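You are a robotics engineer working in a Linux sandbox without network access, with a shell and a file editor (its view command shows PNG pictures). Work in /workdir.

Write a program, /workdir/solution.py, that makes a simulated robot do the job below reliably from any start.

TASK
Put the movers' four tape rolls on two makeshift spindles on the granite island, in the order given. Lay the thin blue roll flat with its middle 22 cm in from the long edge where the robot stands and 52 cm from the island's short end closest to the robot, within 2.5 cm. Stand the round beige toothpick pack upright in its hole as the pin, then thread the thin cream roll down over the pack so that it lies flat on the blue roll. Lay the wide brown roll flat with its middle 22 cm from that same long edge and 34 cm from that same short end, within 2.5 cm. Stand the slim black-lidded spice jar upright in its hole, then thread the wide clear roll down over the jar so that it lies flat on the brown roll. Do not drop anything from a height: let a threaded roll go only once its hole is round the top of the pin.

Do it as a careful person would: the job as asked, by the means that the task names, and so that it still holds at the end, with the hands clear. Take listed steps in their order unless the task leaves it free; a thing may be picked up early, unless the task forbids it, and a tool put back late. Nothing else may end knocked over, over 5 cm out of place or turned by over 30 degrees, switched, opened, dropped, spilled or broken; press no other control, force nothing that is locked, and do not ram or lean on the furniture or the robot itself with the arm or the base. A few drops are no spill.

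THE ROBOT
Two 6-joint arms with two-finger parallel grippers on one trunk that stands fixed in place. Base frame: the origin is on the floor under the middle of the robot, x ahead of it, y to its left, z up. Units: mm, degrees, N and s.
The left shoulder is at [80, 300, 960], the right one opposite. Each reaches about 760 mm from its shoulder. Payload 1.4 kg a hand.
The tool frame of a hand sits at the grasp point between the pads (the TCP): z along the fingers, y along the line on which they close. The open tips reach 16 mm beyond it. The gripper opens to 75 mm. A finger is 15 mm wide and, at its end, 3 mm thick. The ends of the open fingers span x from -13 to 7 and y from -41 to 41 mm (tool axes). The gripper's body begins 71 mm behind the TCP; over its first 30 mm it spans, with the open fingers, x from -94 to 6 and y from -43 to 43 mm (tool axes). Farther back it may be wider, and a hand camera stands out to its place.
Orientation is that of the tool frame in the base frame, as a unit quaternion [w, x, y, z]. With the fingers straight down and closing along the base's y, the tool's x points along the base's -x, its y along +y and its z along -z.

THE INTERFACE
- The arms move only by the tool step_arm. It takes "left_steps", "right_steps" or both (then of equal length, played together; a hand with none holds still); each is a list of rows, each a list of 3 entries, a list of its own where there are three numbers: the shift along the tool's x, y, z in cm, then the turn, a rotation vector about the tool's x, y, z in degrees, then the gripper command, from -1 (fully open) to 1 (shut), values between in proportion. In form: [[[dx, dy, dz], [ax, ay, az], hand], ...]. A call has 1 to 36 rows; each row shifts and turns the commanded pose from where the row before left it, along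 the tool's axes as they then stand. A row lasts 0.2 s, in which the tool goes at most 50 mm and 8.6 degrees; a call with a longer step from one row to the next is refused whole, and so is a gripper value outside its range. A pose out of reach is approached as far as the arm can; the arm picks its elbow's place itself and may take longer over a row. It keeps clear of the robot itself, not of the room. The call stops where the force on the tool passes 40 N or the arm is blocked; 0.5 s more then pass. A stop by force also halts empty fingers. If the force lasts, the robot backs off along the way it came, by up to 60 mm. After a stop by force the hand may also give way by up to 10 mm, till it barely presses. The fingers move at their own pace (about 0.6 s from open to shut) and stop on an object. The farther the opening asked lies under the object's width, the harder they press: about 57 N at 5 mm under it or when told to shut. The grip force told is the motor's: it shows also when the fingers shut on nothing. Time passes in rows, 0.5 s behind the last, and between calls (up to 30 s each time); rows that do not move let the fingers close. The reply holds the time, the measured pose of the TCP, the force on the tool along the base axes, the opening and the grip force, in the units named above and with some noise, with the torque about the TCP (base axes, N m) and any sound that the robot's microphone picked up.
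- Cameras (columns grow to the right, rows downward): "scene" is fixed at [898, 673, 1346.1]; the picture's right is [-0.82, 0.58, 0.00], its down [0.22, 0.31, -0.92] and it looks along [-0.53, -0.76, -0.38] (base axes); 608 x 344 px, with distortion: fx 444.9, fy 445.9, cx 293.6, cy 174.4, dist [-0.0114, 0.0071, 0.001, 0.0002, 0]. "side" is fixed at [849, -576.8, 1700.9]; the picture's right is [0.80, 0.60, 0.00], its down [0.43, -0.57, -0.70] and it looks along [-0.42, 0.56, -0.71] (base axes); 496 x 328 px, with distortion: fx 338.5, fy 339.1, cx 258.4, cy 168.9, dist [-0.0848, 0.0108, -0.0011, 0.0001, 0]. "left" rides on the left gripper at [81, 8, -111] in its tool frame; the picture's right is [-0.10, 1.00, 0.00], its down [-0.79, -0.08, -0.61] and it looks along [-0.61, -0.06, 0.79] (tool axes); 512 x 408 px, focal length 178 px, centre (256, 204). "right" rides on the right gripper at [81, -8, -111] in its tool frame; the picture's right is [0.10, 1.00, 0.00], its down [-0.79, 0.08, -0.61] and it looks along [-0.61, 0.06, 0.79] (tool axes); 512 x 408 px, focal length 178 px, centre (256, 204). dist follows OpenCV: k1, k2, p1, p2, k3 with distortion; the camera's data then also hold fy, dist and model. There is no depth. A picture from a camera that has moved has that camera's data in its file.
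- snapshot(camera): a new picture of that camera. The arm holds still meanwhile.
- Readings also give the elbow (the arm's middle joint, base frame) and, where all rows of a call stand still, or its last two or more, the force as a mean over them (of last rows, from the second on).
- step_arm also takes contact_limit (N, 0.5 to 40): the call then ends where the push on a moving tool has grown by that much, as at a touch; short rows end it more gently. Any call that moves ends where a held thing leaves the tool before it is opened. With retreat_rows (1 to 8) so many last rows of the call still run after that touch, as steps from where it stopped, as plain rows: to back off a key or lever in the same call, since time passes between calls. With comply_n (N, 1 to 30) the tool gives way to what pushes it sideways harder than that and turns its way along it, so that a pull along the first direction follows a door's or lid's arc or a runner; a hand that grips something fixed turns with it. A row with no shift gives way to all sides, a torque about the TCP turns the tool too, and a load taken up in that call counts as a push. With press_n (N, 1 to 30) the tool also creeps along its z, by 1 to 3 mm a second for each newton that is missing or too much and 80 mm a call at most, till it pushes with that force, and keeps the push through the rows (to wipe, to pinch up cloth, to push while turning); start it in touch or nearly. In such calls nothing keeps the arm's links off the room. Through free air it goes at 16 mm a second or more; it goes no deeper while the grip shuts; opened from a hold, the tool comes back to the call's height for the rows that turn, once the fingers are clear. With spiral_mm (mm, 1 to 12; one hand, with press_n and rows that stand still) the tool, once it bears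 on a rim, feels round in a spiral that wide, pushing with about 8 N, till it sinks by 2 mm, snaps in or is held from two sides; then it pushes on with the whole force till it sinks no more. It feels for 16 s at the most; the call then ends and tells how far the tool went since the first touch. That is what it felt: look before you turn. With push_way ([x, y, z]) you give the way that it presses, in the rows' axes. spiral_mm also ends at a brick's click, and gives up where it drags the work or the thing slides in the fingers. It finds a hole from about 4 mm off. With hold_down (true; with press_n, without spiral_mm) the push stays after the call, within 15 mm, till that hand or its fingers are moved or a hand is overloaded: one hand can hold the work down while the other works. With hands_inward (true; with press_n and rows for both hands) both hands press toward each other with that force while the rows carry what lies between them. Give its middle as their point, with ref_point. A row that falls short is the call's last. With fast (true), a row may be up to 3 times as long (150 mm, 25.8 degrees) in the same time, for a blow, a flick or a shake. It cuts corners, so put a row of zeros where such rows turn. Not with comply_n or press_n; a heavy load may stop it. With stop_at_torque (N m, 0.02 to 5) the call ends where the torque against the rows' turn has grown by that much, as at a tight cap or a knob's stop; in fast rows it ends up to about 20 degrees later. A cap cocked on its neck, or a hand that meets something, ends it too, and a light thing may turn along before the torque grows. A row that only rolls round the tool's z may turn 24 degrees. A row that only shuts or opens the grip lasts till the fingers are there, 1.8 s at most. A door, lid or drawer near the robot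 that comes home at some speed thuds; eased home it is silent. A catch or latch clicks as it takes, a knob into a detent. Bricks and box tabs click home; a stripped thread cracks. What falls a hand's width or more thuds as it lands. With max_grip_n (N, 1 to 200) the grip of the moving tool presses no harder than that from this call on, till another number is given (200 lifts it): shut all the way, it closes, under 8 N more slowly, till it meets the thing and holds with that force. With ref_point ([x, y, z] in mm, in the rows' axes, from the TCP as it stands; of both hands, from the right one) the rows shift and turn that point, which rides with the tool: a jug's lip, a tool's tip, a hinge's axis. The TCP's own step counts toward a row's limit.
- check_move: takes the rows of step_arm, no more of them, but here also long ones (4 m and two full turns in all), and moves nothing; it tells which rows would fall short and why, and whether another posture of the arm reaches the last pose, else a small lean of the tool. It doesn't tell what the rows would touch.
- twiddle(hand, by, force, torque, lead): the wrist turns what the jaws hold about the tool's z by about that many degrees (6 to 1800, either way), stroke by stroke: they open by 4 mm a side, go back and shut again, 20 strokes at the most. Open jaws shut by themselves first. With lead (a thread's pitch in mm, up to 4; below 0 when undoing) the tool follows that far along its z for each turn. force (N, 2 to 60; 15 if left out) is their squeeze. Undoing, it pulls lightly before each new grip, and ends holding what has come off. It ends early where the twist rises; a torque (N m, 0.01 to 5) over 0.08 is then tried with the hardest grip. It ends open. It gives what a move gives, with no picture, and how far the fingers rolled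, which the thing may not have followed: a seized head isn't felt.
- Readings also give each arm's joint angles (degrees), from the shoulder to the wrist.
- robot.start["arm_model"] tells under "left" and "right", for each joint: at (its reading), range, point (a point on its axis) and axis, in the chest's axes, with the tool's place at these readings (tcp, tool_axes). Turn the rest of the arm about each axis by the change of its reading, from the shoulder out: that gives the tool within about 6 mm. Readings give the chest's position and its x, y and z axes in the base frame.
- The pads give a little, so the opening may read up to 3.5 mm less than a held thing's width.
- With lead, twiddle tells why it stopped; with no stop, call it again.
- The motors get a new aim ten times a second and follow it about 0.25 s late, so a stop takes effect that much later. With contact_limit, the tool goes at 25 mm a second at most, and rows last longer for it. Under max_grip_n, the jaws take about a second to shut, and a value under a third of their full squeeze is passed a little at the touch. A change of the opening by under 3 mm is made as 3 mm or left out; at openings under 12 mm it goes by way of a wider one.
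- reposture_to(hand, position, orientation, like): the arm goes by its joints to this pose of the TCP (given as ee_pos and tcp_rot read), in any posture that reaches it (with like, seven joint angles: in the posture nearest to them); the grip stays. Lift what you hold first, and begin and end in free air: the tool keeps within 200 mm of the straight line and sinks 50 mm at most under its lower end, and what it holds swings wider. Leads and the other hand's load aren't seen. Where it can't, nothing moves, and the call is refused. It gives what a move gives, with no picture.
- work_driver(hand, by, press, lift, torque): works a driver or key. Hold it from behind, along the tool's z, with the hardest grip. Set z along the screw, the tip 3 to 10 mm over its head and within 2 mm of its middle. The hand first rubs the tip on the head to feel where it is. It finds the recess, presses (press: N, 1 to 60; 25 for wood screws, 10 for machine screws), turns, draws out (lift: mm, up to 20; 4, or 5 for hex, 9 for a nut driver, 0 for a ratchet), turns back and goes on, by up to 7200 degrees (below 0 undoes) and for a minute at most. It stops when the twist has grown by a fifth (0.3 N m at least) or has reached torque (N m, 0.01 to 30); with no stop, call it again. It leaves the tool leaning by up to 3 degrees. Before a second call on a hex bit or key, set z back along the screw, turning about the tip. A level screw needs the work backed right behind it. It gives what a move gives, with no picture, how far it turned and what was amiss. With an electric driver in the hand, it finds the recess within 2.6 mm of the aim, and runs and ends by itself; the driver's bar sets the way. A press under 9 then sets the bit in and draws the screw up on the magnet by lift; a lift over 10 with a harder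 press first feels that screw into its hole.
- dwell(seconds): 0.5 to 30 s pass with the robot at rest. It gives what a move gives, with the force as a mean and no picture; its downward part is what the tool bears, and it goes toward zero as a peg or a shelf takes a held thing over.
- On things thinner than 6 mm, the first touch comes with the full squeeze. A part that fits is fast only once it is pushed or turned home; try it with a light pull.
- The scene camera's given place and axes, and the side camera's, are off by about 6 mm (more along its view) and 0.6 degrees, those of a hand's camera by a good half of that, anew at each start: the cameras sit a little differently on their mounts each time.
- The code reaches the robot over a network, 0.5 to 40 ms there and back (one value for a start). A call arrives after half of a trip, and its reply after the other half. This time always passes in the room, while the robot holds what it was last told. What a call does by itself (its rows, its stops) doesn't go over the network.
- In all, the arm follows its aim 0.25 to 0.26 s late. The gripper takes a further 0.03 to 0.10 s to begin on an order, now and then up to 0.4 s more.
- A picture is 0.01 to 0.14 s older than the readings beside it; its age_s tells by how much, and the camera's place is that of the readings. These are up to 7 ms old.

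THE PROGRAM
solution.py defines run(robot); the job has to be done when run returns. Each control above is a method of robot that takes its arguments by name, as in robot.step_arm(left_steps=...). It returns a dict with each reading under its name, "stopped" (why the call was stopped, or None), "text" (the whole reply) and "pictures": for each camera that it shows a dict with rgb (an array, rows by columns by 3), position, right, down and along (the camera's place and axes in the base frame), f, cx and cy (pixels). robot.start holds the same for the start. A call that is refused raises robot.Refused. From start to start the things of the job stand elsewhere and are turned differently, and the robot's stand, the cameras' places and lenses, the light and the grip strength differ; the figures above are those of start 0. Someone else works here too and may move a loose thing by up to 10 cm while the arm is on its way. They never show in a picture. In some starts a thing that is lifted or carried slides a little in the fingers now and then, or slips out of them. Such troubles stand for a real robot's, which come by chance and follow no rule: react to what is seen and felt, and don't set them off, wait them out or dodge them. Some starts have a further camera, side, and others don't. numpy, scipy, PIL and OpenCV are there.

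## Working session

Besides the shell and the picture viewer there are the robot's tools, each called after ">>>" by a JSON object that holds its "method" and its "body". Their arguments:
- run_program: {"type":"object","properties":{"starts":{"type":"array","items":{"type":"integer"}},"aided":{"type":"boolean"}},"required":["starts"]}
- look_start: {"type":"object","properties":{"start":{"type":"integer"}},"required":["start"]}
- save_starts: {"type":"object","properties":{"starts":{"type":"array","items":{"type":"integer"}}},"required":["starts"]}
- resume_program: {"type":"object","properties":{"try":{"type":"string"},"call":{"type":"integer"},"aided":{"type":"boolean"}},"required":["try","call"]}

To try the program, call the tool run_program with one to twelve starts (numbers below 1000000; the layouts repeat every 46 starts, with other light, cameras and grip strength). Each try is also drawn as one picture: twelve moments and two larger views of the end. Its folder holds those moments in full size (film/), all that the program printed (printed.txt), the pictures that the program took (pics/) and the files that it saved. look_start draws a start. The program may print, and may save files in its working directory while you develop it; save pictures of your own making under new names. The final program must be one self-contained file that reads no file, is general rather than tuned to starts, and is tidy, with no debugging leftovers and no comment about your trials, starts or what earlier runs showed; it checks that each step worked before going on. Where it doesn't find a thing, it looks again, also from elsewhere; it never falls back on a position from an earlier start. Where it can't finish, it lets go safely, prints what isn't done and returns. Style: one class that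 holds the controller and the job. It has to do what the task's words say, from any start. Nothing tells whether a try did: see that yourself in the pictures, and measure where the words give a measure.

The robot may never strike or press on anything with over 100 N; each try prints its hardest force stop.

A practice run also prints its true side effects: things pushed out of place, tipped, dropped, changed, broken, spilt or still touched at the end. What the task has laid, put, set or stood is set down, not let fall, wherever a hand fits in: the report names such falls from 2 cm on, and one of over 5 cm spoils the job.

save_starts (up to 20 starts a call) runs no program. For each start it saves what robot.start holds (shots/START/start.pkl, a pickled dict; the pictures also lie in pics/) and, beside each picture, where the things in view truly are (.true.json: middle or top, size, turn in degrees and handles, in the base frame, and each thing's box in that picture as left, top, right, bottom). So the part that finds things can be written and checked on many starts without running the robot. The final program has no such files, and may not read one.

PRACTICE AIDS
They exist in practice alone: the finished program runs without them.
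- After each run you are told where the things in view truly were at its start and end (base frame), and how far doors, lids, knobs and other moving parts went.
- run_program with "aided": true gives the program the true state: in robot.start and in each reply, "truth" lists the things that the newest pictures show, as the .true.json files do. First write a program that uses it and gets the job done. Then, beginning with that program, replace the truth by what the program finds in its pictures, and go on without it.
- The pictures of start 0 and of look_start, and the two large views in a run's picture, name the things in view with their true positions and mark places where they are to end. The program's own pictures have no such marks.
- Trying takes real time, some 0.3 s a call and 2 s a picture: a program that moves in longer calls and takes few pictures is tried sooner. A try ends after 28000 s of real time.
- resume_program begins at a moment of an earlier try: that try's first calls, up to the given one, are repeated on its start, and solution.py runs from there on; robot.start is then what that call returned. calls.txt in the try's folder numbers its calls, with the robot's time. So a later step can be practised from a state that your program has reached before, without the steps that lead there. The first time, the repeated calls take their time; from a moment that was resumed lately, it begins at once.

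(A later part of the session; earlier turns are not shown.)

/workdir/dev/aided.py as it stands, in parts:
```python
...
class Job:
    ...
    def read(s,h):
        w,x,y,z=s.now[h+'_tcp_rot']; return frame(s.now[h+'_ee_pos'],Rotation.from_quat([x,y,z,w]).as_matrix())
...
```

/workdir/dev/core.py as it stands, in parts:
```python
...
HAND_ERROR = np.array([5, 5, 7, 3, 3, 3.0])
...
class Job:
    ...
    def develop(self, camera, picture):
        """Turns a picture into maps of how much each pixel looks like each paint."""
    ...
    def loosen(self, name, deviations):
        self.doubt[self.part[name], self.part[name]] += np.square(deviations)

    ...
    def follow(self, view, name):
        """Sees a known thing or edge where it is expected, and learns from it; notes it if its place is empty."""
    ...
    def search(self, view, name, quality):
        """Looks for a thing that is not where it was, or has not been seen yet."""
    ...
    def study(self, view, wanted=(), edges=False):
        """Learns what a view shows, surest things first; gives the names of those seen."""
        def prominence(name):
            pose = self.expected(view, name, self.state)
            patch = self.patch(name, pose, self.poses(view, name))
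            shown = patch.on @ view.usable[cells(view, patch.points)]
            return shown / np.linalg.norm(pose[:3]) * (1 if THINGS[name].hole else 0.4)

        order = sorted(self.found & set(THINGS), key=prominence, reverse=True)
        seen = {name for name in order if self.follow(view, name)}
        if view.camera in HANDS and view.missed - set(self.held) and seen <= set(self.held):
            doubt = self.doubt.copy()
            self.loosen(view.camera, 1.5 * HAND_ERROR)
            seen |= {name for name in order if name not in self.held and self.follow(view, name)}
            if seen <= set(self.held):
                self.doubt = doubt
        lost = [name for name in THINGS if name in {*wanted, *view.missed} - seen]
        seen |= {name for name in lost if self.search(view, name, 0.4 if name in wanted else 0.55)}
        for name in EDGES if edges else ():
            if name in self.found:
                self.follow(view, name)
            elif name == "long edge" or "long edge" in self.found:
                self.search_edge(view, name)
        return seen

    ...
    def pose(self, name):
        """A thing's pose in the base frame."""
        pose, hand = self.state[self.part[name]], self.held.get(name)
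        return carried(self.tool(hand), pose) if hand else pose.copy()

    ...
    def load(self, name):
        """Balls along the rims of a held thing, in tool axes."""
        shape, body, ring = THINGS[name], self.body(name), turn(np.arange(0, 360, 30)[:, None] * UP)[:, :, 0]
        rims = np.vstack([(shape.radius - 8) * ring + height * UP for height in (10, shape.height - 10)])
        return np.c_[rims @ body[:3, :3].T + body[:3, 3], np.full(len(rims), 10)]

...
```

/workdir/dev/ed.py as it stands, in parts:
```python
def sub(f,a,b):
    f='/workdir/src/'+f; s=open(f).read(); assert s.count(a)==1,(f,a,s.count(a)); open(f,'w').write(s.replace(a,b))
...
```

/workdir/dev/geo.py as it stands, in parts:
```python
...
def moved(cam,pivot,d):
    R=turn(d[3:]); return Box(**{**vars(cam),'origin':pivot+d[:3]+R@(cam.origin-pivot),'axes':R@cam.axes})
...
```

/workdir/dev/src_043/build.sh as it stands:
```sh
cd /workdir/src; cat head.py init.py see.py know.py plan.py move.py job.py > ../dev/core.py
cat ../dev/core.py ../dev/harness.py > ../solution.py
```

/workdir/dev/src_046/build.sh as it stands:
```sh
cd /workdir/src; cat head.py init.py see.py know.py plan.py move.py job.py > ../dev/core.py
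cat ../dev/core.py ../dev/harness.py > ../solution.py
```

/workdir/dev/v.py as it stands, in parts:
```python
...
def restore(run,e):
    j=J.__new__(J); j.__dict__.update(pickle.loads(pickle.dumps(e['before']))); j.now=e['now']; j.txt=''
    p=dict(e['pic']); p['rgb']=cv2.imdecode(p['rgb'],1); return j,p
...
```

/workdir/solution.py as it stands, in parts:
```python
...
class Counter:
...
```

```bash
cd /workdir; grep -B7 -A2 "Setback: the clear is not in sight" runs/046_start343/notes.txt | cut -c1-200; echo; for s in 360 375; do grep -B14 "Setback: the fingers" runs/046_start$s/notes.txt | cut -c1-130 | grep -v "look"; grep -E "PICK|CLOSE" runs/046_start$s/notes.txt | sed -n '7,$p' | cut -c1-130; echo; done
```

```text
  #54 look left close_in:1110 H[ -9.7  59.2 -10.6 -12.1  -1.9  10.6] | clear:0.11/0.12! brown- cream- pack- jar- blue- clear:0.38/0.16! brown- cream- pack- jar- blue- clear?:0.46/0.24
  #55 look scene <genexpr>:1098 H[10.3 -6.8  3.2  0.3 -0.1  0.3] | clear:0.02/0.13! brown:0.66/0.59 cream:0.67/0.68 blue:0.54/0.80 jar:0.55/0.68 pack:0.38/0.58 clear?:0.67/0.49
Setback: the clear is not where it was
  steer 9 miss[-42.5  -4.   -1.4] ang 0.6 lag[-0.2  1.5  1.6] F[-3.3, -0.6, -2.3] w45.6
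PICK clear left cost 13 tilt 41 off [-7.6 43.9 44. ] at [606.4 359.5 914. ] to [556.5 236.6 962. ] wall aside False t=297.6 call 298
  resync
  #56 look left pick:1130 H[ -8.6  52.2  -9.9 -12.1  -0.   10.5] | clear:0.13/0.14! brown:0.09/0.17! jar:0.00/0.07! cream- pack- blue- clear:0.81/0.63! brown:0.36/0.14! jar:0.42/0.23! cream- pack- blu
Setback: the clear is not in sight
  steer 2 miss[ 0.2 -0.2  0.6] ang 0.7 lag[ 0.7  1.3 -2.7] F[-6.2, -1.3, -4.1] w45.6
  resync

PICK jar left cost 49 tilt 82 off [ 0.   0.  91.9] at [720.7   8.  915.6] to [607.3  86.3 914. ] body aside False t=261.0 call 259
  steer 6 miss[0.3 0.2 0.1] ang 1.1 lag[-0.2  0.6  9.5] F[-2.0, 1.4, -1.4] w74.4
  steer 5 miss[-13.5   5.8  -0.8] ang 0.6 lag[ 1.   0.9 -6. ] F[3.0, -2.5, 1.2] w74.4
  steer 2 miss[-14.    5.3   1.1] ang 0.7 lag[ 1.6  1.6 -7. ] F[3.2, -2.8, 1.1] w74.4
  steer 5 miss[-18.2   8.3  -0.2] ang 1.4 lag[ 0.3  0.9 12.2] F[-1.9, 1.3, -2.3] w74.4
  steer 2 miss[-18.6   8.5   0. ] ang 1.5 lag[-0.4  0.9 12.1] F[1.1, -0.6, -1.7] w74.4
Setback: the fingers do not get round the jar
PICK jar left cost 154 tilt 86 off [ 0.   0.  92.6] at [769.6 -11.7 914.2] to [] body aside True t=153.9 call 156
  CLOSE past -3.9 plan 92.6 86.0 true 91.8 87.1
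PICK brown left cost 9 tilt 44 off [15.4 41.9 43.6] at [426.4 137.6 913.9] to [606.2  89.  914. ] wall aside False t=211.3 call 20
  CLOSE past 11.2 plan 44.0 41.0 true 44.1 41.3
PICK jar left cost 49 tilt 82 off [ 0.   0.  91.9] at [720.7   8.  915.6] to [607.3  86.3 914. ] body aside False t=261.0 call 259
PICK jar right cost 49 tilt 84 off [ 0.   0.  92.3] at [720.7   7.6 915.5] to [607.3  86.3 914. ] body aside False t=299.4 call 30
  CLOSE past 3.8 plan 92.3 84.0 true 92.7 86.0
PICK jar left cost 16 tilt 74 off [ 0.   0.  90.5] at [667.6  -7.9 913.1] to [605.9  89.2 914. ] body aside False t=365.4 call 367
  CLOSE past 13.6 plan 90.2 72.0 true 90.5 71.8
PICK clear left cost 11 tilt 53 off [ -1.9 -44.5  42. ] at [572.  308.1 914. ] to [606.   88.5 962. ] wall aside False t=416.8 cal
  CLOSE past 14.9 plan 42.0 53.0 true 43.1 53.2

  LIES clear [-367.2 -346.8  -49.4] False
PICK jar left cost 200 tilt 88 off [ 0.   0.  95.9] at [832.5 266.7 914.5] to [604.   86.6 914. ] body aside False t=265.1 call 25
  steer 4 miss[-0.5  0.1  1.5] ang 0.5 lag[  1.8   1.  -11.6] F[1.0, -0.1, 1.4] w75.1
  steer 9 miss[-31.3   1.5   4.7] ang 1.5 lag[  2.7  -0.4 -23.3] F[-6.7, 0.5, 2.3] w75.1
  steer 0 miss[-33.7   1.2   4.3] ang 1.6 lag[  2.7  -0.4 -23.3] F[-6.5, 0.9, 3.7] w75.1
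  steer 0 miss[-33.9   1.3   4.3] ang 1.7 lag[  2.7  -0.4 -23.3] F[-6.5, 0.5, 3.1] w75.1
  steer 0 miss[-34.    1.4   4.3] ang 1.8 lag[  2.7  -0.4 -23.4] F[-7.4, 0.3, 3.4] w75.1
Setback: the fingers do not get round the jar
PICK brown left cost 9 tilt 47 off [-11.3 -43.1  43.1] at [599.6 195.2 913.1] to [604.5  87.1 914. ] wall aside False t=154.2 call
  CLOSE past 11.3 plan 43.6 44.0 true 44.1 42.9
PICK clear left cost 214 tilt 41 off [ -9.3 -43.6  44. ] at [622.3 315.  914.3] to [465.2 -73.6 914. ] wall aside True t=208.2 cal
  CLOSE past 10.0 plan 44.0 41.0 true 43.4 41.4
PICK jar left cost 200 tilt 88 off [ 0.   0.  95.9] at [832.5 266.7 914.5] to [604.   86.6 914. ] body aside False t=265.1 call 25
PICK clear left cost 217 tilt 47 off [28.4 34.4 43.1] at [464.8 -80.1 913.4] to [581.7  95.4 962. ] wall aside True t=303.7 call 2
  CLOSE past 11.1 plan 43.6 44.0 true 42.5 43.1
PICK clear left cost 192 tilt 82 off [-51.1  20.   26.2] at [582.   96.1 961.5] to [829.4 266.9 940. ] faces aside True t=363.2 ca
  CLOSE past 16.8 plan 26.2 82.0 true 75.4 82.2
PICK clear left cost 40 tilt 44 off [-18.8 -40.4  43.6] at [582.3  97.2 962.7] to [466.2 -73.2 914. ] wall aside True t=483.7 call
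  CLOSE past 11.1 plan 43.1 47.0 true 91.7 45.7
PICK jar left cost 16 tilt 78 off [ 0.   0.  91.2] at [766.1 308.3 914.1] to [605.4  87.5 914. ] body aside False t=532.9 call 505
  CLOSE past 14.0 plan 91.2 78.0 true 91.0 78.5
PICK clear left cost 12 tilt 56 off [28.7 34.1 41.4] at [466.3 -77.8 914.3] to [605.5  86.7 962. ] wall aside False t=580.1 call 5
  CLOSE past 12.0 plan 41.4 56.0 true 41.6 56.4
```

```bash
cd /workdir; awk '/PICK clear/{c++} c>=1' runs/046_start343/notes.txt | sed -n 1,30p | cut -c1-330; python - <<'E'
import re,glob
for f in sorted(glob.glob('runs/0[34]*/notes.txt')):
    worst=0
    for l in open(f):
        m=re.search(r'look (left|right) .* H\[([^\]]*)\]',l)
        if m:
            v=[float(x) for x in m.group(2).split()]
            w=max(abs(v[0])/25,abs(v[1])/20,abs(v[2])/28,max(map(abs,v[3:]))/9)
            if w>worst: worst,line=w,l
    if worst>1: print(f.split('/')[1],line[:100].strip())
E
```

```text
PICK clear left cost 8 tilt 38 off [ 10.4 -43.3  44.5] at [589.  459.7 914.1] to [557.  236.4 962. ] wall aside False t=259.4 call 259
  #50 look left pick:1130 H[-4.7 -1.7 -5.3 -1.7  2.1  6.5] | clear:0.88/0.63 brown:0.49/0.65 jar:0.62/0.79 cream- pack- blue-
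  #51 look left pick:1136 H[-5.5 -3.2 -6.  -1.9  2.   6.5] | clear:0.84/0.68 brown- cream- pack- jar- blue-
  steer 3 miss[-0.6  0.  -1.1] ang 0.3 lag[-1.6  1.   7.3] F[7.9, 0.8, 2.6] w45.6
  #52 look left pick:1138 H[ -1.4  28.7 -11.4  -7.2  -2.8  14.3] | clear:0.11/0.11! brown- cream- pack- jar- blue- clear:0.49/0.22 brown- cream- pack- jar- blue-
  steer 10 miss[-6.6 -3.7 -1.3] ang 1.1 lag[-2.1 -3.9 -1.4] F[-2.7, 0.0, -1.7] w45.5
  #53 look left close_in:1110 H[-10.4  63.2 -10.9 -12.2  -2.2  10.7] | clear:0.13/0.11! brown- cream- pack- jar- blue- clear:0.64/0.23 brown- cream- pack- jar- blue-
  steer 4 miss[-1.  -1.   1.7] ang 1.0 lag[ 2.5 -4.4 -3.1] F[-8.2, -0.6, -2.9] w45.5
  #54 look left close_in:1110 H[ -9.7  59.2 -10.6 -12.1  -1.9  10.6] | clear:0.11/0.12! brown- cream- pack- jar- blue- clear:0.38/0.16! brown- cream- pack- jar- blue- clear?:0.46/0.24
  #55 look scene <genexpr>:1098 H[10.3 -6.8  3.2  0.3 -0.1  0.3] | clear:0.02/0.13! brown:0.66/0.59 cream:0.67/0.68 blue:0.54/0.80 jar:0.55/0.68 pack:0.38/0.58 clear?:0.67/0.49
Setback: the clear is not where it was
  steer 9 miss[-42.5  -4.   -1.4] ang 0.6 lag[-0.2  1.5  1.6] F[-3.3, -0.6, -2.3] w45.6
PICK clear left cost 13 tilt 41 off [-7.6 43.9 44. ] at [606.4 359.5 914. ] to [556.5 236.6 962. ] wall aside False t=297.6 call 298
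  resync
  #56 look left pick:1130 H[ -8.6  52.2  -9.9 -12.1  -0.   10.5] | clear:0.13/0.14! brown:0.09/0.17! jar:0.00/0.07! cream- pack- blue- clear:0.81/0.63! brown:0.36/0.14! jar:0.42/0.23! cream- pack- blue- brown?:0.45/0.19 clear?:0.80/0.62 jar?:0.39/0.34
Setback: the clear is not in sight
  steer 2 miss[ 0.2 -0.2  0.6] ang 0.7 lag[ 0.7  1.3 -2.7] F[-6.2, -1.3, -4.1] w45.6
  resync
  #57 look scene survey:1078 H[11.4 -7.   3.5  0.3 -0.1  0.3] | clear:0.81/0.65 brown:0.68/0.65 cream:0.66/0.67 blue:0.54/0.80 jar:0.56/0.67 pack:0.38/0.59 long edge:0.76/0.82 short end:0.95/0.81
PICK clear left cost 13 tilt 38 off [-7.4 44.  44.5] at [606.5 359.9 914. ] to [556.1 236.6 962. ] wall aside False t=308.6 call 308
  #58 look left pick:1130 H[-4.5  4.5 -6.  -1.8  2.2  5.7] | clear:0.18/0.14! brown:0.01/0.16! jar:0.00/0.11! cream- pack- blue- clear:0.82/0.65 brown:0.49/0.54 jar:0.59/0.70 cream:0.27/0.58 pack- blue:0.43/0.76
  #59 look left pick:1136 H[-6.1  0.4 -5.5 -1.6  2.3  5.7] | clear:0.83/0.69 brown:0.36/0.58 jar- cream- pack- blue-
  steer 4 miss[ 0.1  1.5 -1.2] ang 1.2 lag[-0.3  2.   6.7] F[5.2, -0.4, 1.0] w45.6
  #60 look left pick:1138 H[-5.4 -0.6 -6.6 -1.8  2.2  5.8] | clear:0.82/0.63 brown:0.33/0.57 jar- cream- pack- blue-
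  steer 3 miss[-0.4  0.5 -0.7] ang 0.9 lag[ 0.4 -0.2  7.3] F[6.8, 1.0, 1.4] w45.6
  #61 look left close_in:1110 H[-4.9 -0.  -7.1 -1.8  2.3  5.7] | clear:0.74/0.51 brown:0.30/0.65 cream- pack- jar- blue-
  CLOSE past 10.0 plan 44.5 38.0 true 43.3 37.0
  jaws 0 18.1 59.4
  steer 7 miss[0.7 0.5 1.8] ang 0.9 lag[ 4.8 -0.4  8. ] F[-11.7, -1.8, -6.3] w18.1
  #62 look left carry:1175 H[-5.   0.1 -7.  -1.8  2.3  5.7] | clear:0.76/0.57 brown:0.38/0.53 jar- cream- pack- blue-
030_start162 #15 look right carry:1140 H[  7.7  -3.7 -28.4   1.    6.2  -0.7] pack[ 1.5 -5.1  1.4]t1 | pack:0.7
031_start162 #16 look right carry:1142 H[ -0.4  -4.4 -28.3   1.5   6.   -0.4] | pack:0.80/0.68/0 jar:0.61/0.60/
033_start24 #30 look right close_in:1083 H[ 20.6  -9.  -30.5  -6.7   1.2  -0.7] clear[ 0.8 -2.4  1. ]t0 | clea
042_start15 #41 look left <genexpr>:1196<<genexpr>:1197 H[-7.5 -4.1 28.2 -4.4 -1.  -1.6] jar[ 3.1 -0.8  0.1]t0
046_start343 #53 look left close_in:1110 H[-10.4  63.2 -10.9 -12.2  -2.2  10.7] | clear:0.13/0.11! brown- cream
046_start360 #63 look right close_in:1117 H[-29.2  -2.1  14.1   0.1  -3.7   0.9] | jar:0.41/0.64 cream- brown-
```

```bash
cd /workdir; python - <<'E'
import re,glob
for f in sorted(glob.glob('runs/03[3-9]*/notes.txt')+glob.glob('runs/04*/notes.txt')):
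    prev={}
    for l in open(f):
        m=re.search(r'#(\d+) look (left|right) (\S+) H\[([^\]]*)\].*\|(.*)',l)
        if not m: continue
        H=[float(x) for x in m.group(4).split()]
        toks=[t for t in m.group(5).split() if '?' not in t and not t.startswith(('long','edge','short','end'))]
        names=[re.match('[a-z]+',t).group() for t in toks]
        second=[t for i,t in enumerate(toks) if names[i] in names[:i] and re.search(r'\d$',t)]
        first_good=[t for i,t in enumerate(toks) if names[i] not in names[:i] and re.search(r'\d$',t)]
        if second and len(names)>7:
            p=prev.get(m.group(2),[0]*6)
            print(f.split('/')[1],m.group(1),m.group(3)[:9],[round(a-b) for a,b in zip(H,p)],' '.join(second)[:70])
        prev[m.group(2)]=H
E
```

```text
033_start24 4 pick:1099 [0, -10, -4, 3, 1, -2] blue:0.75/0.75/4 cream:0.71/0.68/0 clear:0.86/0.71/1 brown:0.44/0.79/1
033_start24 28 pick:1099 [8, -3, -14, -8, 0, 1] clear:0.88/0.74/13 brown:0.58/0.76/2
033_start24 49 survey:10 [-2, -10, 5, 5, 1, -2] blue:0.70/0.65/4 cream:0.59/0.78/1 brown:0.47/0.71/0 pack:0.42/0.53/1 
033_start24 51 survey:10 [5, 20, -2, -5, -1, 5] cream:0.84/0.69/9 blue:0.69/0.69/2 pack:0.38/0.60/0 jar:0.49/0.68/1
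033_start24 57 survey:10 [1, -14, 0, 5, 1, -3] blue:0.70/0.65/5 brown:0.77/0.68/2 cream:0.56/0.75/1 pack:0.50/0.55/1 
033_start24 59 survey:10 [4, 21, -1, -5, -1, 5] cream:0.84/0.69/9 blue:0.68/0.67/2 pack:0.42/0.66/0 jar:0.49/0.65/1
039_start38 99 survey:10 [1, 9, 2, -3, -2, 1] clear:0.86/0.67 cream:0.75/0.73 blue:0.51/0.61 pack:0.56/0.61 jar:0.58
039_start38 101 survey:10 [-1, -6, -6, 3, 2, -1] cream:0.45/0.57 blue:0.54/0.66 jar:0.54/0.69 pack:0.26/0.58
039_start38 107 survey:10 [2, 11, 3, -3, -1, 1] clear:0.85/0.66 cream:0.74/0.72 blue:0.52/0.62 pack:0.54/0.56 jar:0.56
039_start38 109 survey:10 [0, -5, -6, 3, 1, -1] cream:0.45/0.54 blue:0.54/0.66 jar:0.51/0.70 pack:0.27/0.60
043_start130 4 pick:1130 [1, 11, 7, -3, 0, 1] blue:0.72/0.66 cream:0.77/0.58 brown:0.70/0.60 clear:0.78/0.59 pack:0.
043_start84 4 pick:1130 [0, 12, 7, -3, -1, 2] blue:0.72/0.65 cream:0.80/0.59 brown:0.71/0.59 clear:0.78/0.57 jar:0.4
046_start343 52 pick:1138 [4, 32, -5, -5, -5, 8] clear:0.49/0.22
046_start343 53 close_in: [-9, 34, 0, -5, 1, -4] clear:0.64/0.23
046_start343 58 pick:1130 [4, -48, 4, 10, 2, -5] clear:0.82/0.65 brown:0.49/0.54 jar:0.59/0.70 cream:0.27/0.58 blue:0.4
046_start346 4 pick:1130 [1, -12, -4, 3, 1, -2] blue:0.77/0.77 cream:0.74/0.72 clear:0.84/0.70 pack:0.60/0.68 jar:0.46
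046_start360 4 pick:1130 [-1, 12, 7, -2, -1, 2] blue:0.72/0.61 cream:0.79/0.57 brown:0.70/0.53 clear:0.76/0.50 jar:0.3
```

```bash
cd /workdir/src; PYTHONPATH=../dev python - <<'E'
from ed import *
sub('know.py','''            doubt = self.doubt.copy()
            self.loosen(view.camera, 1.5 * HAND_ERROR)
            seen |= {name for name in order if name not in self.held and self.follow(view, name)}
            if seen <= set(self.held):
                self.doubt = doubt
''','''            # The hand may be farther off than thought. It takes two things to show that: one may have been moved.
            kept = self.state.copy(), self.doubt.copy()
            self.loosen(view.camera, 1.5 * HAND_ERROR)
            agreeing = {name for name in order if name not in self.held and self.follow(view, name)}
            if len(agreeing) > 1:
                seen |= agreeing
            else:
                self.state, self.doubt = kept
''')
E
sh build.sh; cp -r /workdir/src /workdir/dev/src_047; cd ../dev; export OMP_NUM_THREADS=1
python - <<'E'
from v import *
for run,i in (('046_start343',52),('046_start360',4),('046_start346',4)):
    e=load(run)[i]; j,p=restore(run,e); v=j.develop(e['cam'],p); seen=j.study(v,e['wanted'],e['edges'])
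    print(run,seen,j.state[j.part[e['cam']]],j.pose(e['wanted'][0])[:3],j.txt.replace(':-','-')[-110:])
import ast,re,collections
src=open('core.py').read(); t=ast.parse(src)
words=collections.Counter(re.findall(r'\w+',src))
defs=[n.name for n in ast.walk(t) if isinstance(n,ast.FunctionDef)]+[x.id for n in t.body if isinstance(n,ast.Assign) for x in ast.walk(n.targets[0]) if isinstance(x,ast.Name)]
print('unused',[d for d in defs if words[d]<2]); print('long',[i for i,l in enumerate(src.splitlines()) if len(l)>120], len(src.splitlines()),'lines')
for f in ast.walk(t):
    if isinstance(f,ast.FunctionDef):
        st={n.id for n in ast.walk(f) if isinstance(n,ast.Name) and isinstance(n.ctx,ast.Store)}|{a.arg for a in f.args.args}; ld={n.id for n in ast.walk(f) if isinstance(n,ast.Name) and isinstance(n.ctx,ast.Load)}
        if st-ld-{'_','self'}: print(f.name,st-ld)
print([l.strip() for l in src.splitlines() if re.search(r'open\(|truth|pickle|print\(',l)])
E
cp core.py ../solution.py; md5sum ../solution.py
```

```text
046_start343 {'clear'} [-4.2 -3.  -6.4 -1.9  2.   6.4] [597.8 410.2 914. ] ear:0.12/0.11! brown- pack- cream- jar- blue- clear:0.39/0.22! brown- pack- cream- jar- blue- clear?:0.83/0.66
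046_start360 {'clear', 'cream', 'jar', 'brown', 'blue'} [-6.6  5.2 15.1 -0.1 -4.2 -0.1] [ 511.5 -183.8  914. ] 9! jar:0.05/0.13! blue:0.72/0.61 cream:0.79/0.57 brown:0.70/0.54 clear:0.76/0.49 pack:0.25/0.37! jar:0.38/0.58
046_start346 {'blue', 'clear', 'brown', 'pack', 'jar', 'cream'} [  2.   -8.6 -12.3   0.9   5.6  -0.1] [ 518.3 -203.   914.1] 0.14/0.16! blue:0.77/0.77 cream:0.75/0.72 clear:0.85/0.70 brown- pack:0.59/0.68 jar:0.46/0.67 brown?:0.33/0.82
unused ['__init__']
long [] 1313 lines
['print("Setback:", trouble)', 'print("Stopped:", trouble)', 'print("Not done: " + "; ".join(left) if left else "Both spindles are done.")']
e2b2807fe81be3f908bd9020d453eb0f  ../solution.py
```

>>> {"method": "run_program", "body": {"starts": [352,353,355,356,357,358,359,361,362,364,365,367]}}

```text
start 352: the program ran to its end; ended at 309 s after 313 calls; force stops 0; side effects: none; picture: runs/047_start352/film.png
truly, at the start (base frame, mm): masking tape roll middle [490.0, -246.0, 926.0], turned 176.0 degrees; near corner of the island top [490.0, -50.0, 914.0], turned -90.0 degrees; toothpick pack middle [709.0, -210.0, 947.0], turned -90.0 degrees; masking tape roll middle [629.0, -320.0, 926.0], turned -90.0 degrees; packing tape roll middle [457.0, 48.0, 938.0], turned 166.0 degrees; paprika jar middle [752.0, 226.0, 964.0], turned 54.0 degrees; packing tape roll middle [566.0, 191.0, 938.0], turned -91.0 degrees; cutlery top drawer middle [549.0, 40.0, 769.0], slid to 0.0 (shut 0.0, open 430.0); drinking glass middle [670.0, -550.0, 969.0], turned -90.0 degrees
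truly, at the end (base frame, mm): masking tape roll middle [551.0, -142.0, 926.0], turned -172.0 degrees; near corner of the island top [490.0, -50.0, 914.0], turned -90.0 degrees; toothpick pack middle [555.0, -142.0, 947.0], turned -80.0 degrees; masking tape roll middle [556.0, -137.0, 950.0], turned -86.0 degrees; packing tape roll middle [553.0, 39.0, 938.0], turned 174.0 degrees; paprika jar middle [555.0, 39.0, 964.0], turned 42.0 degrees; packing tape roll middle [553.0, 37.0, 986.0], turned -122.0 degrees; drinking glass middle [670.0, -550.0, 969.0], turned -90.0 degrees
truly, parts that move: cutlery top drawer slides from 0 (shut) to 430 (open) mm: 0 at the start, 0 to 0 on the way, 0 at the end; cutlery second drawer slides from 0 (shut) to 430 (open) mm: 0 at the start, 0 to 0 on the way, 0 at the end; wipes tub lid turns from 0 (shut) to 110 (open) degrees: -0 at the start, -0 to -0 on the way, -0 at the end
Setback: the cream is not where it was
Both spindles are done.

start 353: the program ran to its end; ended at 331 s after 338 calls; force stops 0; side effects: none; picture: runs/047_start353/film.png
truly, at the start (base frame, mm): masking tape roll middle [445.0, -153.0, 926.0], turned 178.0 degrees; near corner of the island top [490.0, -50.0, 914.0], turned -90.0 degrees; toothpick pack middle [650.0, -149.0, 947.0], turned -90.0 degrees; masking tape roll middle [589.0, -333.0, 926.0], turned 81.0 degrees; packing tape roll middle [425.0, 154.0, 938.0], turned -78.0 degrees; paprika jar middle [551.0, 164.0, 964.0], turned -1.0 degrees; packing tape roll middle [570.0, 281.0, 938.0], turned -90.0 degrees; cutlery top drawer middle [549.0, 40.0, 769.0], slid to 0.0 (shut 0.0, open 430.0); drinking glass middle [670.0, -550.0, 969.0],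 turned -90.0 degrees
truly, at the end (base frame, mm): masking tape roll middle [553.0, -145.0, 926.0], turned 152.0 degrees; near corner of the island top [490.0, -50.0, 914.0], turned -90.0 degrees; toothpick pack middle [556.0, -146.0, 947.0], turned -87.0 degrees; masking tape roll middle [554.0, -142.0, 950.0], turned 105.0 degrees; packing tape roll middle [553.0, 33.0, 938.0], turned -85.0 degrees; paprika jar middle [554.0, 32.0, 964.0], turned -14.0 degrees; packing tape roll middle [552.0, 29.0, 986.0], turned -117.0 degrees; drinking glass middle [670.0, -550.0, 969.0], turned -90.0 degrees; drinking glass middle [680.0, -650.0, 969.0], turned -90.0 degrees
truly, parts that move: cutlery top drawer slides from 0 (shut) to 430 (open) mm: 0 at the start, 0 to 0 on the way, 0 at the end; cutlery second drawer slides from 0 (shut) to 430 (open) mm: 0 at the start, 0 to 0 on the way, 0 at the end; wipes tub lid turns from 0 (shut) to 110 (open) degrees: -0 at the start, -0 to -0 on the way, -0 at the end; toddler drawer slides from 0 (shut) to 430 (open) mm: 0 at the start, 0 to 0 on the way, 0 at the end
Setback: the blue is not where it was
Both spindles are done.

start 355: the program ran to its end; ended at 373 s after 384 calls; force stops 0; side effects: none; picture: runs/047_start355/film.png
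truly, at the start (base frame, mm): masking tape roll middle [505.0, -97.0, 926.0], turned 77.0 degrees; near corner of the island top [540.0, 50.0, 914.0], turned -90.0 degrees; toothpick pack middle [737.0, -110.0, 947.0], turned -90.0 degrees; masking tape roll middle [657.0, -220.0, 926.0], turned -90.0 degrees; packing tape roll middle [540.0, 168.0, 938.0], turned -85.0 degrees; paprika jar middle [732.0, 76.0, 964.0], turned 106.0 degrees; packing tape roll middle [621.0, 352.0, 938.0], turned -78.0 degrees; cutlery top drawer middle [599.0, 140.0, 769.0], slid to 0.0 (shut 0.0, open 430.0); toddler drawer middle [597.0, -560.0, 768.0], slid to 0.0 (shut 0.0, open 430.0); drinking glass middle [720.0, -450.0, 969.0], turned -90.0 degrees
truly, at the end (base frame, mm): masking tape roll middle [603.0, -42.0, 926.0], turned 82.0 degrees; near corner of the island top [540.0, 50.0, 914.0], turned -90.0 degrees; toothpick pack middle [604.0, -45.0, 947.0], turned -81.0 degrees; masking tape roll middle [600.0, -41.0, 950.0], turned -70.0 degrees; packing tape roll middle [607.0, 146.0, 938.0], turned -85.0 degrees; paprika jar middle [607.0, 147.0, 964.0], turned 80.0 degrees; packing tape roll middle [607.0, 143.0, 986.0], turned -111.0 degrees; drinking glass middle [720.0, -450.0, 969.0], turned -90.0 degrees; toddler drawer middle [597.0, -560.0, 768.0], slid to 0.0 (shut 0.0, open 430.0); drinking glass middle [730.0, -550.0, 969.0], turned -90.0 degrees
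truly, parts that move: cutlery top drawer slides from 0 (shut) to 430 (open) mm: 0 at the start, 0 to 0 on the way, 0 at the end; toddler drawer slides from 0 (shut) to 430 (open) mm: 0 at the start, 0 to 0 on the way, 0 at the end; cutlery second drawer slides from 0 (shut) to 430 (open) mm: 0 at the start, 0 to 0 on the way, 0 at the end; wipes tub lid turns from 0 (shut) to 110 (open) degrees: -0 at the start, -0 to -0 on the way, -0 at the end
Setback: the brown is not where it was
Setback: the jar does not line up
Both spindles are done.

start 356: the program ran to its end; ended at 281 s after 287 calls; force stops 0; side effects: none; picture: runs/047_start356/film.png
truly, at the start (base frame, mm): masking tape roll middle [494.0, -66.0, 926.0], turned 160.0 degrees; near corner of the island top [540.0, 100.0, 914.0], turned -90.0 degrees; toothpick pack middle [700.0, -98.0, 947.0], turned -90.0 degrees; masking tape roll middle [611.0, -204.0, 926.0], turned -94.0 degrees; packing tape roll middle [461.0, 315.0, 938.0], turned 109.0 degrees; paprika jar middle [759.0, 121.0, 964.0], turned -100.0 degrees; packing tape roll middle [654.0, 372.0, 938.0], turned 47.0 degrees; cutlery top drawer middle [599.0, 190.0, 769.0], slid to 0.0 (shut 0.0, open 430.0); toddler drawer middle [597.0, -510.0, 768.0], slid to 0.0 (shut 0.0, open 430.0); drinking glass middle [720.0, -400.0, 969.0], turned -90.0 degrees
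truly, at the end (base frame, mm): masking tape roll middle [600.0, 9.0, 926.0], turned 161.0 degrees; near corner of the island top [540.0, 100.0, 914.0], turned -90.0 degrees; toothpick pack middle [605.0, 7.0, 947.0], turned -69.0 degrees; masking tape roll middle [602.0, 9.0, 950.0], turned -63.0 degrees; packing tape roll middle [593.0, 186.0, 938.0], turned 84.0 degrees; paprika jar middle [597.0, 187.0, 964.0], turned -118.0 degrees; packing tape roll middle [597.0, 184.0, 986.0], turned 20.0 degrees; drinking glass middle [720.0, -400.0, 969.0], turned -90.0 degrees; drinking glass middle [730.0, -500.0, 969.0], turned -90.0 degrees; toddler drawer middle [597.0, -510.0, 768.0], slid to 0.0 (shut 0.0, open 430.0)
truly, parts that move: cutlery top drawer slides from 0 (shut) to 430 (open) mm: 0 at the start, 0 to 0 on the way, 0 at the end; toddler drawer slides from 0 (shut) to 430 (open) mm: 0 at the start, 0 to 0 on the way, 0 at the end; wipes tub lid turns from 0 (shut) to 110 (open) degrees: -0 at the start, -0 to -0 on the way, -0 at the end
Both spindles are done.

start 357: the program ran to its end; ended at 304 s after 312 calls; force stops 0; side effects: none; picture: runs/047_start357/film.png
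truly, at the start (base frame, mm): masking tape roll middle [408.0, -190.0, 926.0], turned 141.0 degrees; near corner of the island top [490.0, 0.0, 914.0], turned -90.0 degrees; toothpick pack middle [683.0, -160.0, 947.0], turned -90.0 degrees; masking tape roll middle [563.0, -273.0, 926.0], turned -168.0 degrees; packing tape roll middle [427.0, 178.0, 938.0], turned -168.0 degrees; paprika jar middle [680.0, 47.0, 964.0], turned -6.0 degrees; packing tape roll middle [607.0, 281.0, 938.0], turned 71.0 degrees; cutlery top drawer middle [549.0, 90.0, 769.0], slid to 0.0 (shut 0.0, open 430.0); toddler drawer middle [547.0, -610.0, 768.0], slid to 0.0 (shut 0.0, open 430.0); drinking glass middle [670.0, -500.0, 969.0], turned -90.0 degrees
truly, at the end (base frame, mm): masking tape roll middle [554.0, -90.0, 926.0], turned 149.0 degrees; near corner of the island top [490.0, 0.0, 914.0], turned -90.0 degrees; toothpick pack middle [558.0, -91.0, 947.0], turned -80.0 degrees; masking tape roll middle [556.0, -89.0, 950.0], turned -145.0 degrees; packing tape roll middle [552.0, 90.0, 938.0], turned -170.0 degrees; paprika jar middle [550.0, 90.0, 964.0], turned 24.0 degrees; packing tape roll middle [552.0, 87.0, 986.0], turned 49.0 degrees; drinking glass middle [670.0, -500.0, 969.0], turned -90.0 degrees; drinking glass middle [680.0, -600.0, 969.0], turned -90.0 degrees; toddler drawer middle [547.0, -610.0, 768.0], slid to 0.0 (shut 0.0, open 430.0)
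truly, parts that move: cutlery top drawer slides from 0 (shut) to 430 (open) mm: 0 at the start, 0 to 0 on the way, 0 at the end; toddler drawer slides from 0 (shut) to 430 (open) mm: 0 at the start, 0 to 0 on the way, 0 at the end; cutlery second drawer slides from 0 (shut) to 430 (open) mm: 0 at the start, 0 to 0 on the way, 0 at the end; wipes tub lid turns from 0 (shut) to 110 (open) degrees: -0 at the start, -0 to -0 on the way, -0 at the end
Both spindles are done.

start 358: the program ran to its end; ended at 304 s after 315 calls; force stops 0; side effects: none; picture: runs/047_start358/film.png
truly, at the start (base frame, mm): masking tape roll middle [412.0, -142.0, 926.0], turned -88.0 degrees; near corner of the island top [490.0, 50.0, 914.0], turned -90.0 degrees; toothpick pack middle [650.0, -138.0, 947.0], turned -90.0 degrees; masking tape roll middle [541.0, -259.0, 926.0], turned 157.0 degrees; packing tape roll middle [409.0, 264.0, 938.0], turned 167.0 degrees; paprika jar middle [688.0, 145.0, 964.0], turned 162.0 degrees; packing tape roll middle [590.0, 337.0, 938.0], turned -94.0 degrees; cutlery top drawer middle [549.0, 140.0, 769.0], slid to 0.0 (shut 0.0, open 430.0); toddler drawer middle [547.0, -560.0, 768.0], slid to 0.0 (shut 0.0, open 430.0); drinking glass middle [670.0, -450.0, 969.0], turned -90.0 degrees
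truly, at the end (base frame, mm): masking tape roll middle [552.0, -42.0, 926.0], turned -95.0 degrees; near corner of the island top [490.0, 50.0, 914.0], turned -90.0 degrees; toothpick pack middle [553.0, -43.0, 947.0], turned -78.0 degrees; masking tape roll middle [549.0, -42.0, 950.0], turned -176.0 degrees; packing tape roll middle [552.0, 136.0, 938.0], turned 150.0 degrees; paprika jar middle [551.0, 135.0, 964.0], turned 178.0 degrees; packing tape roll middle [552.0, 132.0, 986.0], turned -120.0 degrees; drinking glass middle [670.0, -450.0, 969.0], turned -90.0 degrees; drinking glass middle [680.0, -550.0, 969.0], turned -90.0 degrees; toddler drawer middle [547.0, -560.0, 768.0], slid to 0.0 (shut 0.0, open 430.0)
truly, parts that move: cutlery top drawer slides from 0 (shut) to 430 (open) mm: 0 at the start, 0 to 0 on the way, 0 at the end; toddler drawer slides from 0 (shut) to 430 (open) mm: 0 at the start, 0 to 0 on the way, 0 at the end; wipes tub lid turns from 0 (shut) to 110 (open) degrees: -0 at the start, -0 to -0 on the way, -0 at the end; cutlery second drawer slides from 0 (shut) to 430 (open) mm: 0 at the start, 0 to 0 on the way, 0 at the end
Both spindles are done.

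start 359: the program ran to its end; ended at 313 s after 317 calls; force stops 0; side effects: none; picture: runs/047_start359/film.png
truly, at the start (base frame, mm): masking tape roll middle [436.0, -151.0, 926.0], turned 172.0 degrees; near corner of the island top [490.0, 50.0, 914.0], turned -90.0 degrees; toothpick pack middle [650.0, -62.0, 947.0], turned -90.0 degrees; masking tape roll middle [581.0, -238.0, 926.0], turned -101.0 degrees; packing tape roll middle [453.0, 200.0, 938.0], turned -29.0 degrees; paprika jar middle [674.0, 189.0, 964.0], turned -153.0 degrees; packing tape roll middle [597.0, 358.0, 938.0], turned -103.0 degrees; cutlery top drawer middle [549.0, 140.0, 769.0], slid to 0.0 (shut 0.0, open 430.0); toddler drawer middle [547.0, -560.0, 768.0], slid to 0.0 (shut 0.0, open 430.0); drinking glass middle [670.0, -450.0, 969.0], turned -90.0 degrees
truly, at the end (base frame, mm): masking tape roll middle [550.0, -43.0, 926.0], turned -177.0 degrees; near corner of the island top [490.0, 50.0, 914.0], turned -90.0 degrees; toothpick pack middle [551.0, -44.0, 947.0], turned -85.0 degrees; masking tape roll middle [548.0, -42.0, 950.0], turned -74.0 degrees; packing tape roll middle [552.0, 136.0, 938.0], turned -29.0 degrees; paprika jar middle [551.0, 136.0, 964.0], turned -161.0 degrees; packing tape roll middle [550.0, 133.0, 986.0], turned -150.0 degrees; drinking glass middle [670.0, -450.0, 969.0], turned -90.0 degrees; drinking glass middle [680.0, -550.0, 969.0], turned -90.0 degrees; toddler drawer middle [547.0, -560.0, 768.0], slid to 0.0 (shut 0.0, open 430.0)
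truly, parts that move: cutlery top drawer slides from 0 (shut) to 430 (open) mm: 0 at the start, 0 to 0 on the way, 0 at the end; toddler drawer slides from 0 (shut) to 430 (open) mm: 0 at the start, 0 to 0 on the way, 0 at the end; cutlery second drawer slides from 0 (shut) to 430 (open) mm: 0 at the start, 0 to 0 on the way, 0 at the end; wipes tub lid turns from 0 (shut) to 110 (open) degrees: -0 at the start, -0 to -0 on the way, -0 at the end
Both spindles are done.

start 361: the program ran to its end; ended at 359 s after 374 calls; force stops 0; side effects: none; picture: runs/047_start361/film.png
truly, at the start (base frame, mm): masking tape roll middle [511.0, -170.0, 926.0], turned -128.0 degrees; near corner of the island top [540.0, 0.0, 914.0], turned -90.0 degrees; toothpick pack middle [744.0, -160.0, 947.0], turned -90.0 degrees; masking tape roll middle [664.0, -270.0, 926.0], turned -90.0 degrees; packing tape roll middle [505.0, 171.0, 938.0], turned -72.0 degrees; paprika jar middle [712.0, 125.0, 964.0], turned -102.0 degrees; packing tape roll middle [664.0, 270.0, 938.0], turned -90.0 degrees; cutlery top drawer middle [599.0, 90.0, 769.0], slid to 0.0 (shut 0.0, open 430.0); toddler drawer middle [597.0, -610.0, 768.0], slid to 0.0 (shut 0.0, open 430.0)
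truly, at the end (base frame, mm): masking tape roll middle [604.0, -94.0, 926.0], turned -123.0 degrees; near corner of the island top [540.0, 0.0, 914.0], turned -90.0 degrees; toothpick pack middle [608.0, -96.0, 947.0], turned -81.0 degrees; masking tape roll middle [606.0, -94.0, 950.0], turned -70.0 degrees; packing tape roll middle [604.0, 86.0, 938.0], turned -76.0 degrees; paprika jar middle [602.0, 86.0, 964.0], turned -98.0 degrees; packing tape roll middle [601.0, 84.0, 986.0], turned -119.0 degrees; drinking glass middle [720.0, -500.0, 969.0], turned -90.0 degrees
truly, parts that move: cutlery top drawer slides from 0 (shut) to 430 (open) mm: 0 at the start, 0 to 0 on the way, 0 at the end; toddler drawer slides from 0 (shut) to 430 (open) mm: 0 at the start, 0 to 0 on the way, 0 at the end; cutlery second drawer slides from 0 (shut) to 430 (open) mm: 0 at the start, 0 to 0 on the way, 0 at the end; wipes tub lid turns from 0 (shut) to 110 (open) degrees: -0 at the start, -0 to -0 on the way, -0 at the end
Setback: the fingers do not get round the pack
Both spindles are done.

start 362: the program ran to its end; ended at 359 s after 368 calls; force stops 0; side effects: none; picture: runs/047_start362/film.png
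truly, at the start (base frame, mm): masking tape roll middle [471.0, -65.0, 926.0], turned -114.0 degrees; near corner of the island top [540.0, 50.0, 914.0], turned -90.0 degrees; toothpick pack middle [751.0, -110.0, 947.0], turned -90.0 degrees; masking tape roll middle [671.0, -220.0, 926.0], turned -90.0 degrees; packing tape roll middle [464.0, 204.0, 938.0], turned 11.0 degrees; paprika jar middle [721.0, 75.0, 964.0], turned -93.0 degrees; packing tape roll middle [576.0, 352.0, 938.0], turned 166.0 degrees; cutlery top drawer middle [599.0, 140.0, 769.0], slid to 0.0 (shut 0.0, open 430.0); toddler drawer middle [597.0, -560.0, 768.0], slid to 0.0 (shut 0.0, open 430.0); drinking glass middle [720.0, -450.0, 969.0], turned -90.0 degrees
truly, at the end (base frame, mm): masking tape roll middle [603.0, -43.0, 926.0], turned -117.0 degrees; near corner of the island top [540.0, 50.0, 914.0], turned -90.0 degrees; toothpick pack middle [604.0, -46.0, 947.0], turned -81.0 degrees; masking tape roll middle [602.0, -41.0, 950.0], turned -71.0 degrees; packing tape roll middle [602.0, 136.0, 938.0], turned 11.0 degrees; paprika jar middle [605.0, 136.0, 964.0], turned -120.0 degrees; packing tape roll middle [604.0, 134.0, 986.0], turned 131.0 degrees; drinking glass middle [720.0, -450.0, 969.0], turned -90.0 degrees; toddler drawer middle [597.0, -560.0, 768.0], slid to 0.0 (shut 0.0, open 430.0); drinking glass middle [730.0, -550.0, 969.0], turned -90.0 degrees
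truly, parts that move: cutlery top drawer slides from 0 (shut) to 430 (open) mm: 0 at the start, 0 to 0 on the way, 0 at the end; toddler drawer slides from 0 (shut) to 430 (open) mm: 0 at the start, 0 to 0 on the way, 0 at the end; cutlery second drawer slides from 0 (shut) to 430 (open) mm: 0 at the start, 0 to 0 on the way, 0 at the end; wipes tub lid turns from 0 (shut) to 110 (open) degrees: -0 at the start, -0 to -0 on the way, -0 at the end
Both spindles are done.

start 364: the program ran to its end; ended at 301 s after 306 calls; force stops 0; side effects: none; picture: runs/047_start364/film.png
truly, at the start (base frame, mm): masking tape roll middle [431.0, -148.0, 926.0], turned -4.0 degrees; near corner of the island top [540.0, 0.0, 914.0], turned -90.0 degrees; toothpick pack middle [700.0, -111.0, 947.0], turned -90.0 degrees; masking tape roll middle [635.0, -251.0, 926.0], turned -149.0 degrees; packing tape roll middle [567.0, 175.0, 938.0], turned -166.0 degrees; paprika jar middle [762.0, 274.0, 964.0], turned -163.0 degrees; packing tape roll middle [620.0, 319.0, 938.0], turned -90.0 degrees; cutlery top drawer middle [599.0, 90.0, 769.0], slid to 0.0 (shut 0.0, open 430.0); toddler drawer middle [597.0, -610.0, 768.0], slid to 0.0 (shut 0.0, open 430.0)
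truly, at the end (base frame, mm): masking tape roll middle [605.0, -95.0, 926.0], turned -2.0 degrees; near corner of the island top [540.0, 0.0, 914.0], turned -90.0 degrees; toothpick pack middle [605.0, -96.0, 947.0], turned -96.0 degrees; masking tape roll middle [601.0, -93.0, 950.0], turned -133.0 degrees; packing tape roll middle [603.0, 86.0, 938.0], turned -172.0 degrees; paprika jar middle [604.0, 88.0, 964.0], turned 148.0 degrees; packing tape roll middle [604.0, 85.0, 986.0], turned -115.0 degrees; drinking glass middle [720.0, -500.0, 969.0], turned -90.0 degrees
truly, parts that move: cutlery top drawer slides from 0 (shut) to 430 (open) mm: 0 at the start, 0 to 0 on the way, 0 at the end; toddler drawer slides from 0 (shut) to 430 (open) mm: 0 at the start, 0 to 0 on the way, 0 at the end; cutlery second drawer slides from 0 (shut) to 430 (open) mm: 0 at the start, 0 to 0 on the way, 0 at the end; wipes tub lid turns from 0 (shut) to 110 (open) degrees: -0 at the start, -0 to -0 on the way, -0 at the end
Both spindles are done.

start 365: the program ran to its end; ended at 297 s after 302 calls; force stops 0; side effects: none; picture: runs/047_start365/film.png
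truly, at the start (base frame, mm): masking tape roll middle [485.0, -131.0, 926.0], turned -149.0 degrees; near corner of the island top [540.0, 50.0, 914.0], turned -90.0 degrees; toothpick pack middle [726.0, -110.0, 947.0], turned -90.0 degrees; masking tape roll middle [659.0, -233.0, 926.0], turned 49.0 degrees; packing tape roll middle [439.0, 247.0, 938.0], turned 168.0 degrees; paprika jar middle [765.0, 325.0, 964.0], turned 147.0 degrees; packing tape roll middle [608.0, 350.0, 938.0], turned 66.0 degrees; cutlery top drawer middle [599.0, 140.0, 769.0], slid to 0.0 (shut 0.0, open 430.0); toddler drawer middle [597.0, -560.0, 768.0], slid to 0.0 (shut 0.0, open 430.0); drinking glass middle [720.0, -450.0, 969.0], turned -90.0 degrees
truly, at the end (base frame, mm): masking tape roll middle [603.0, -44.0, 926.0], turned -147.0 degrees; near corner of the island top [540.0, 50.0, 914.0], turned -90.0 degrees; toothpick pack middle [605.0, -44.0, 947.0], turned -82.0 degrees; masking tape roll middle [604.0, -43.0, 950.0], turned 79.0 degrees; packing tape roll middle [597.0, 135.0, 938.0], turned 152.0 degrees; paprika jar middle [600.0, 138.0, 964.0], turned 98.0 degrees; packing tape roll middle [600.0, 136.0, 986.0], turned 39.0 degrees; drinking glass middle [720.0, -450.0, 969.0], turned -90.0 degrees; drinking glass middle [730.0, -550.0, 969.0], turned -90.0 degrees; toddler drawer middle [597.0, -560.0, 768.0], slid to 0.0 (shut 0.0, open 430.0)
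truly, parts that move: cutlery top drawer slides from 0 (shut) to 430 (open) mm: 0 at the start, 0 to 0 on the way, 0 at the end; toddler drawer slides from 0 (shut) to 430 (open) mm: 0 at the start, 0 to 0 on the way, 0 at the end; cutlery second drawer slides from 0 (shut) to 430 (open) mm: 0 at the start, 0 to 0 on the way, 0 at the end; wipes tub lid turns from 0 (shut) to 110 (open) degrees: -0 at the start, -0 to -0 on the way, -0 at the end
Both spindles are done.

start 367: the program ran to its end; ended at 324 s after 329 calls; force stops 0; side effects: none; picture: runs/047_start367/film.png
truly, at the start (base frame, mm): masking tape roll middle [374.0, -265.0, 926.0], turned -14.0 degrees; near corner of the island top [490.0, -50.0, 914.0], turned -90.0 degrees; toothpick pack middle [650.0, -243.0, 947.0], turned -90.0 degrees; masking tape roll middle [552.0, -360.0, 926.0], turned 50.0 degrees; packing tape roll middle [395.0, 142.0, 938.0], turned 121.0 degrees; paprika jar middle [676.0, 30.0, 964.0], turned 26.0 degrees; packing tape roll middle [596.0, 233.0, 938.0], turned 23.0 degrees; cutlery top drawer middle [549.0, 40.0, 769.0], slid to 0.0 (shut 0.0, open 430.0); drinking glass middle [670.0, -550.0, 969.0], turned -90.0 degrees
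truly, at the end (base frame, mm): masking tape roll middle [556.0, -143.0, 926.0], turned -1.0 degrees; near corner of the island top [490.0, -50.0, 914.0], turned -90.0 degrees; toothpick pack middle [558.0, -144.0, 947.0], turned -78.0 degrees; masking tape roll middle [554.0, -141.0, 950.0], turned 78.0 degrees; packing tape roll middle [554.0, 36.0, 938.0], turned 122.0 degrees; paprika jar middle [553.0, 36.0, 964.0], turned 41.0 degrees; packing tape roll middle [554.0, 33.0, 986.0], turned -8.0 degrees; drinking glass middle [670.0, -550.0, 969.0], turned -90.0 degrees; drinking glass middle [680.0, -650.0, 969.0], turned -90.0 degrees
truly, parts that move: cutlery top drawer slides from 0 (shut) to 430 (open) mm: 0 at the start, 0 to 0 on the way, 0 at the end; cutlery second drawer slides from 0 (shut) to 430 (open) mm: 0 at the start, 0 to 0 on the way, 0 at the end; wipes tub lid turns from 0 (shut) to 110 (open) degrees: -0 at the start, -0 to -0 on the way, -0 at the end; toddler drawer slides from 0 (shut) to 430 (open) mm: 0 at the start, 0 to 0 on the way, 0 at the end
Both spindles are done.
```

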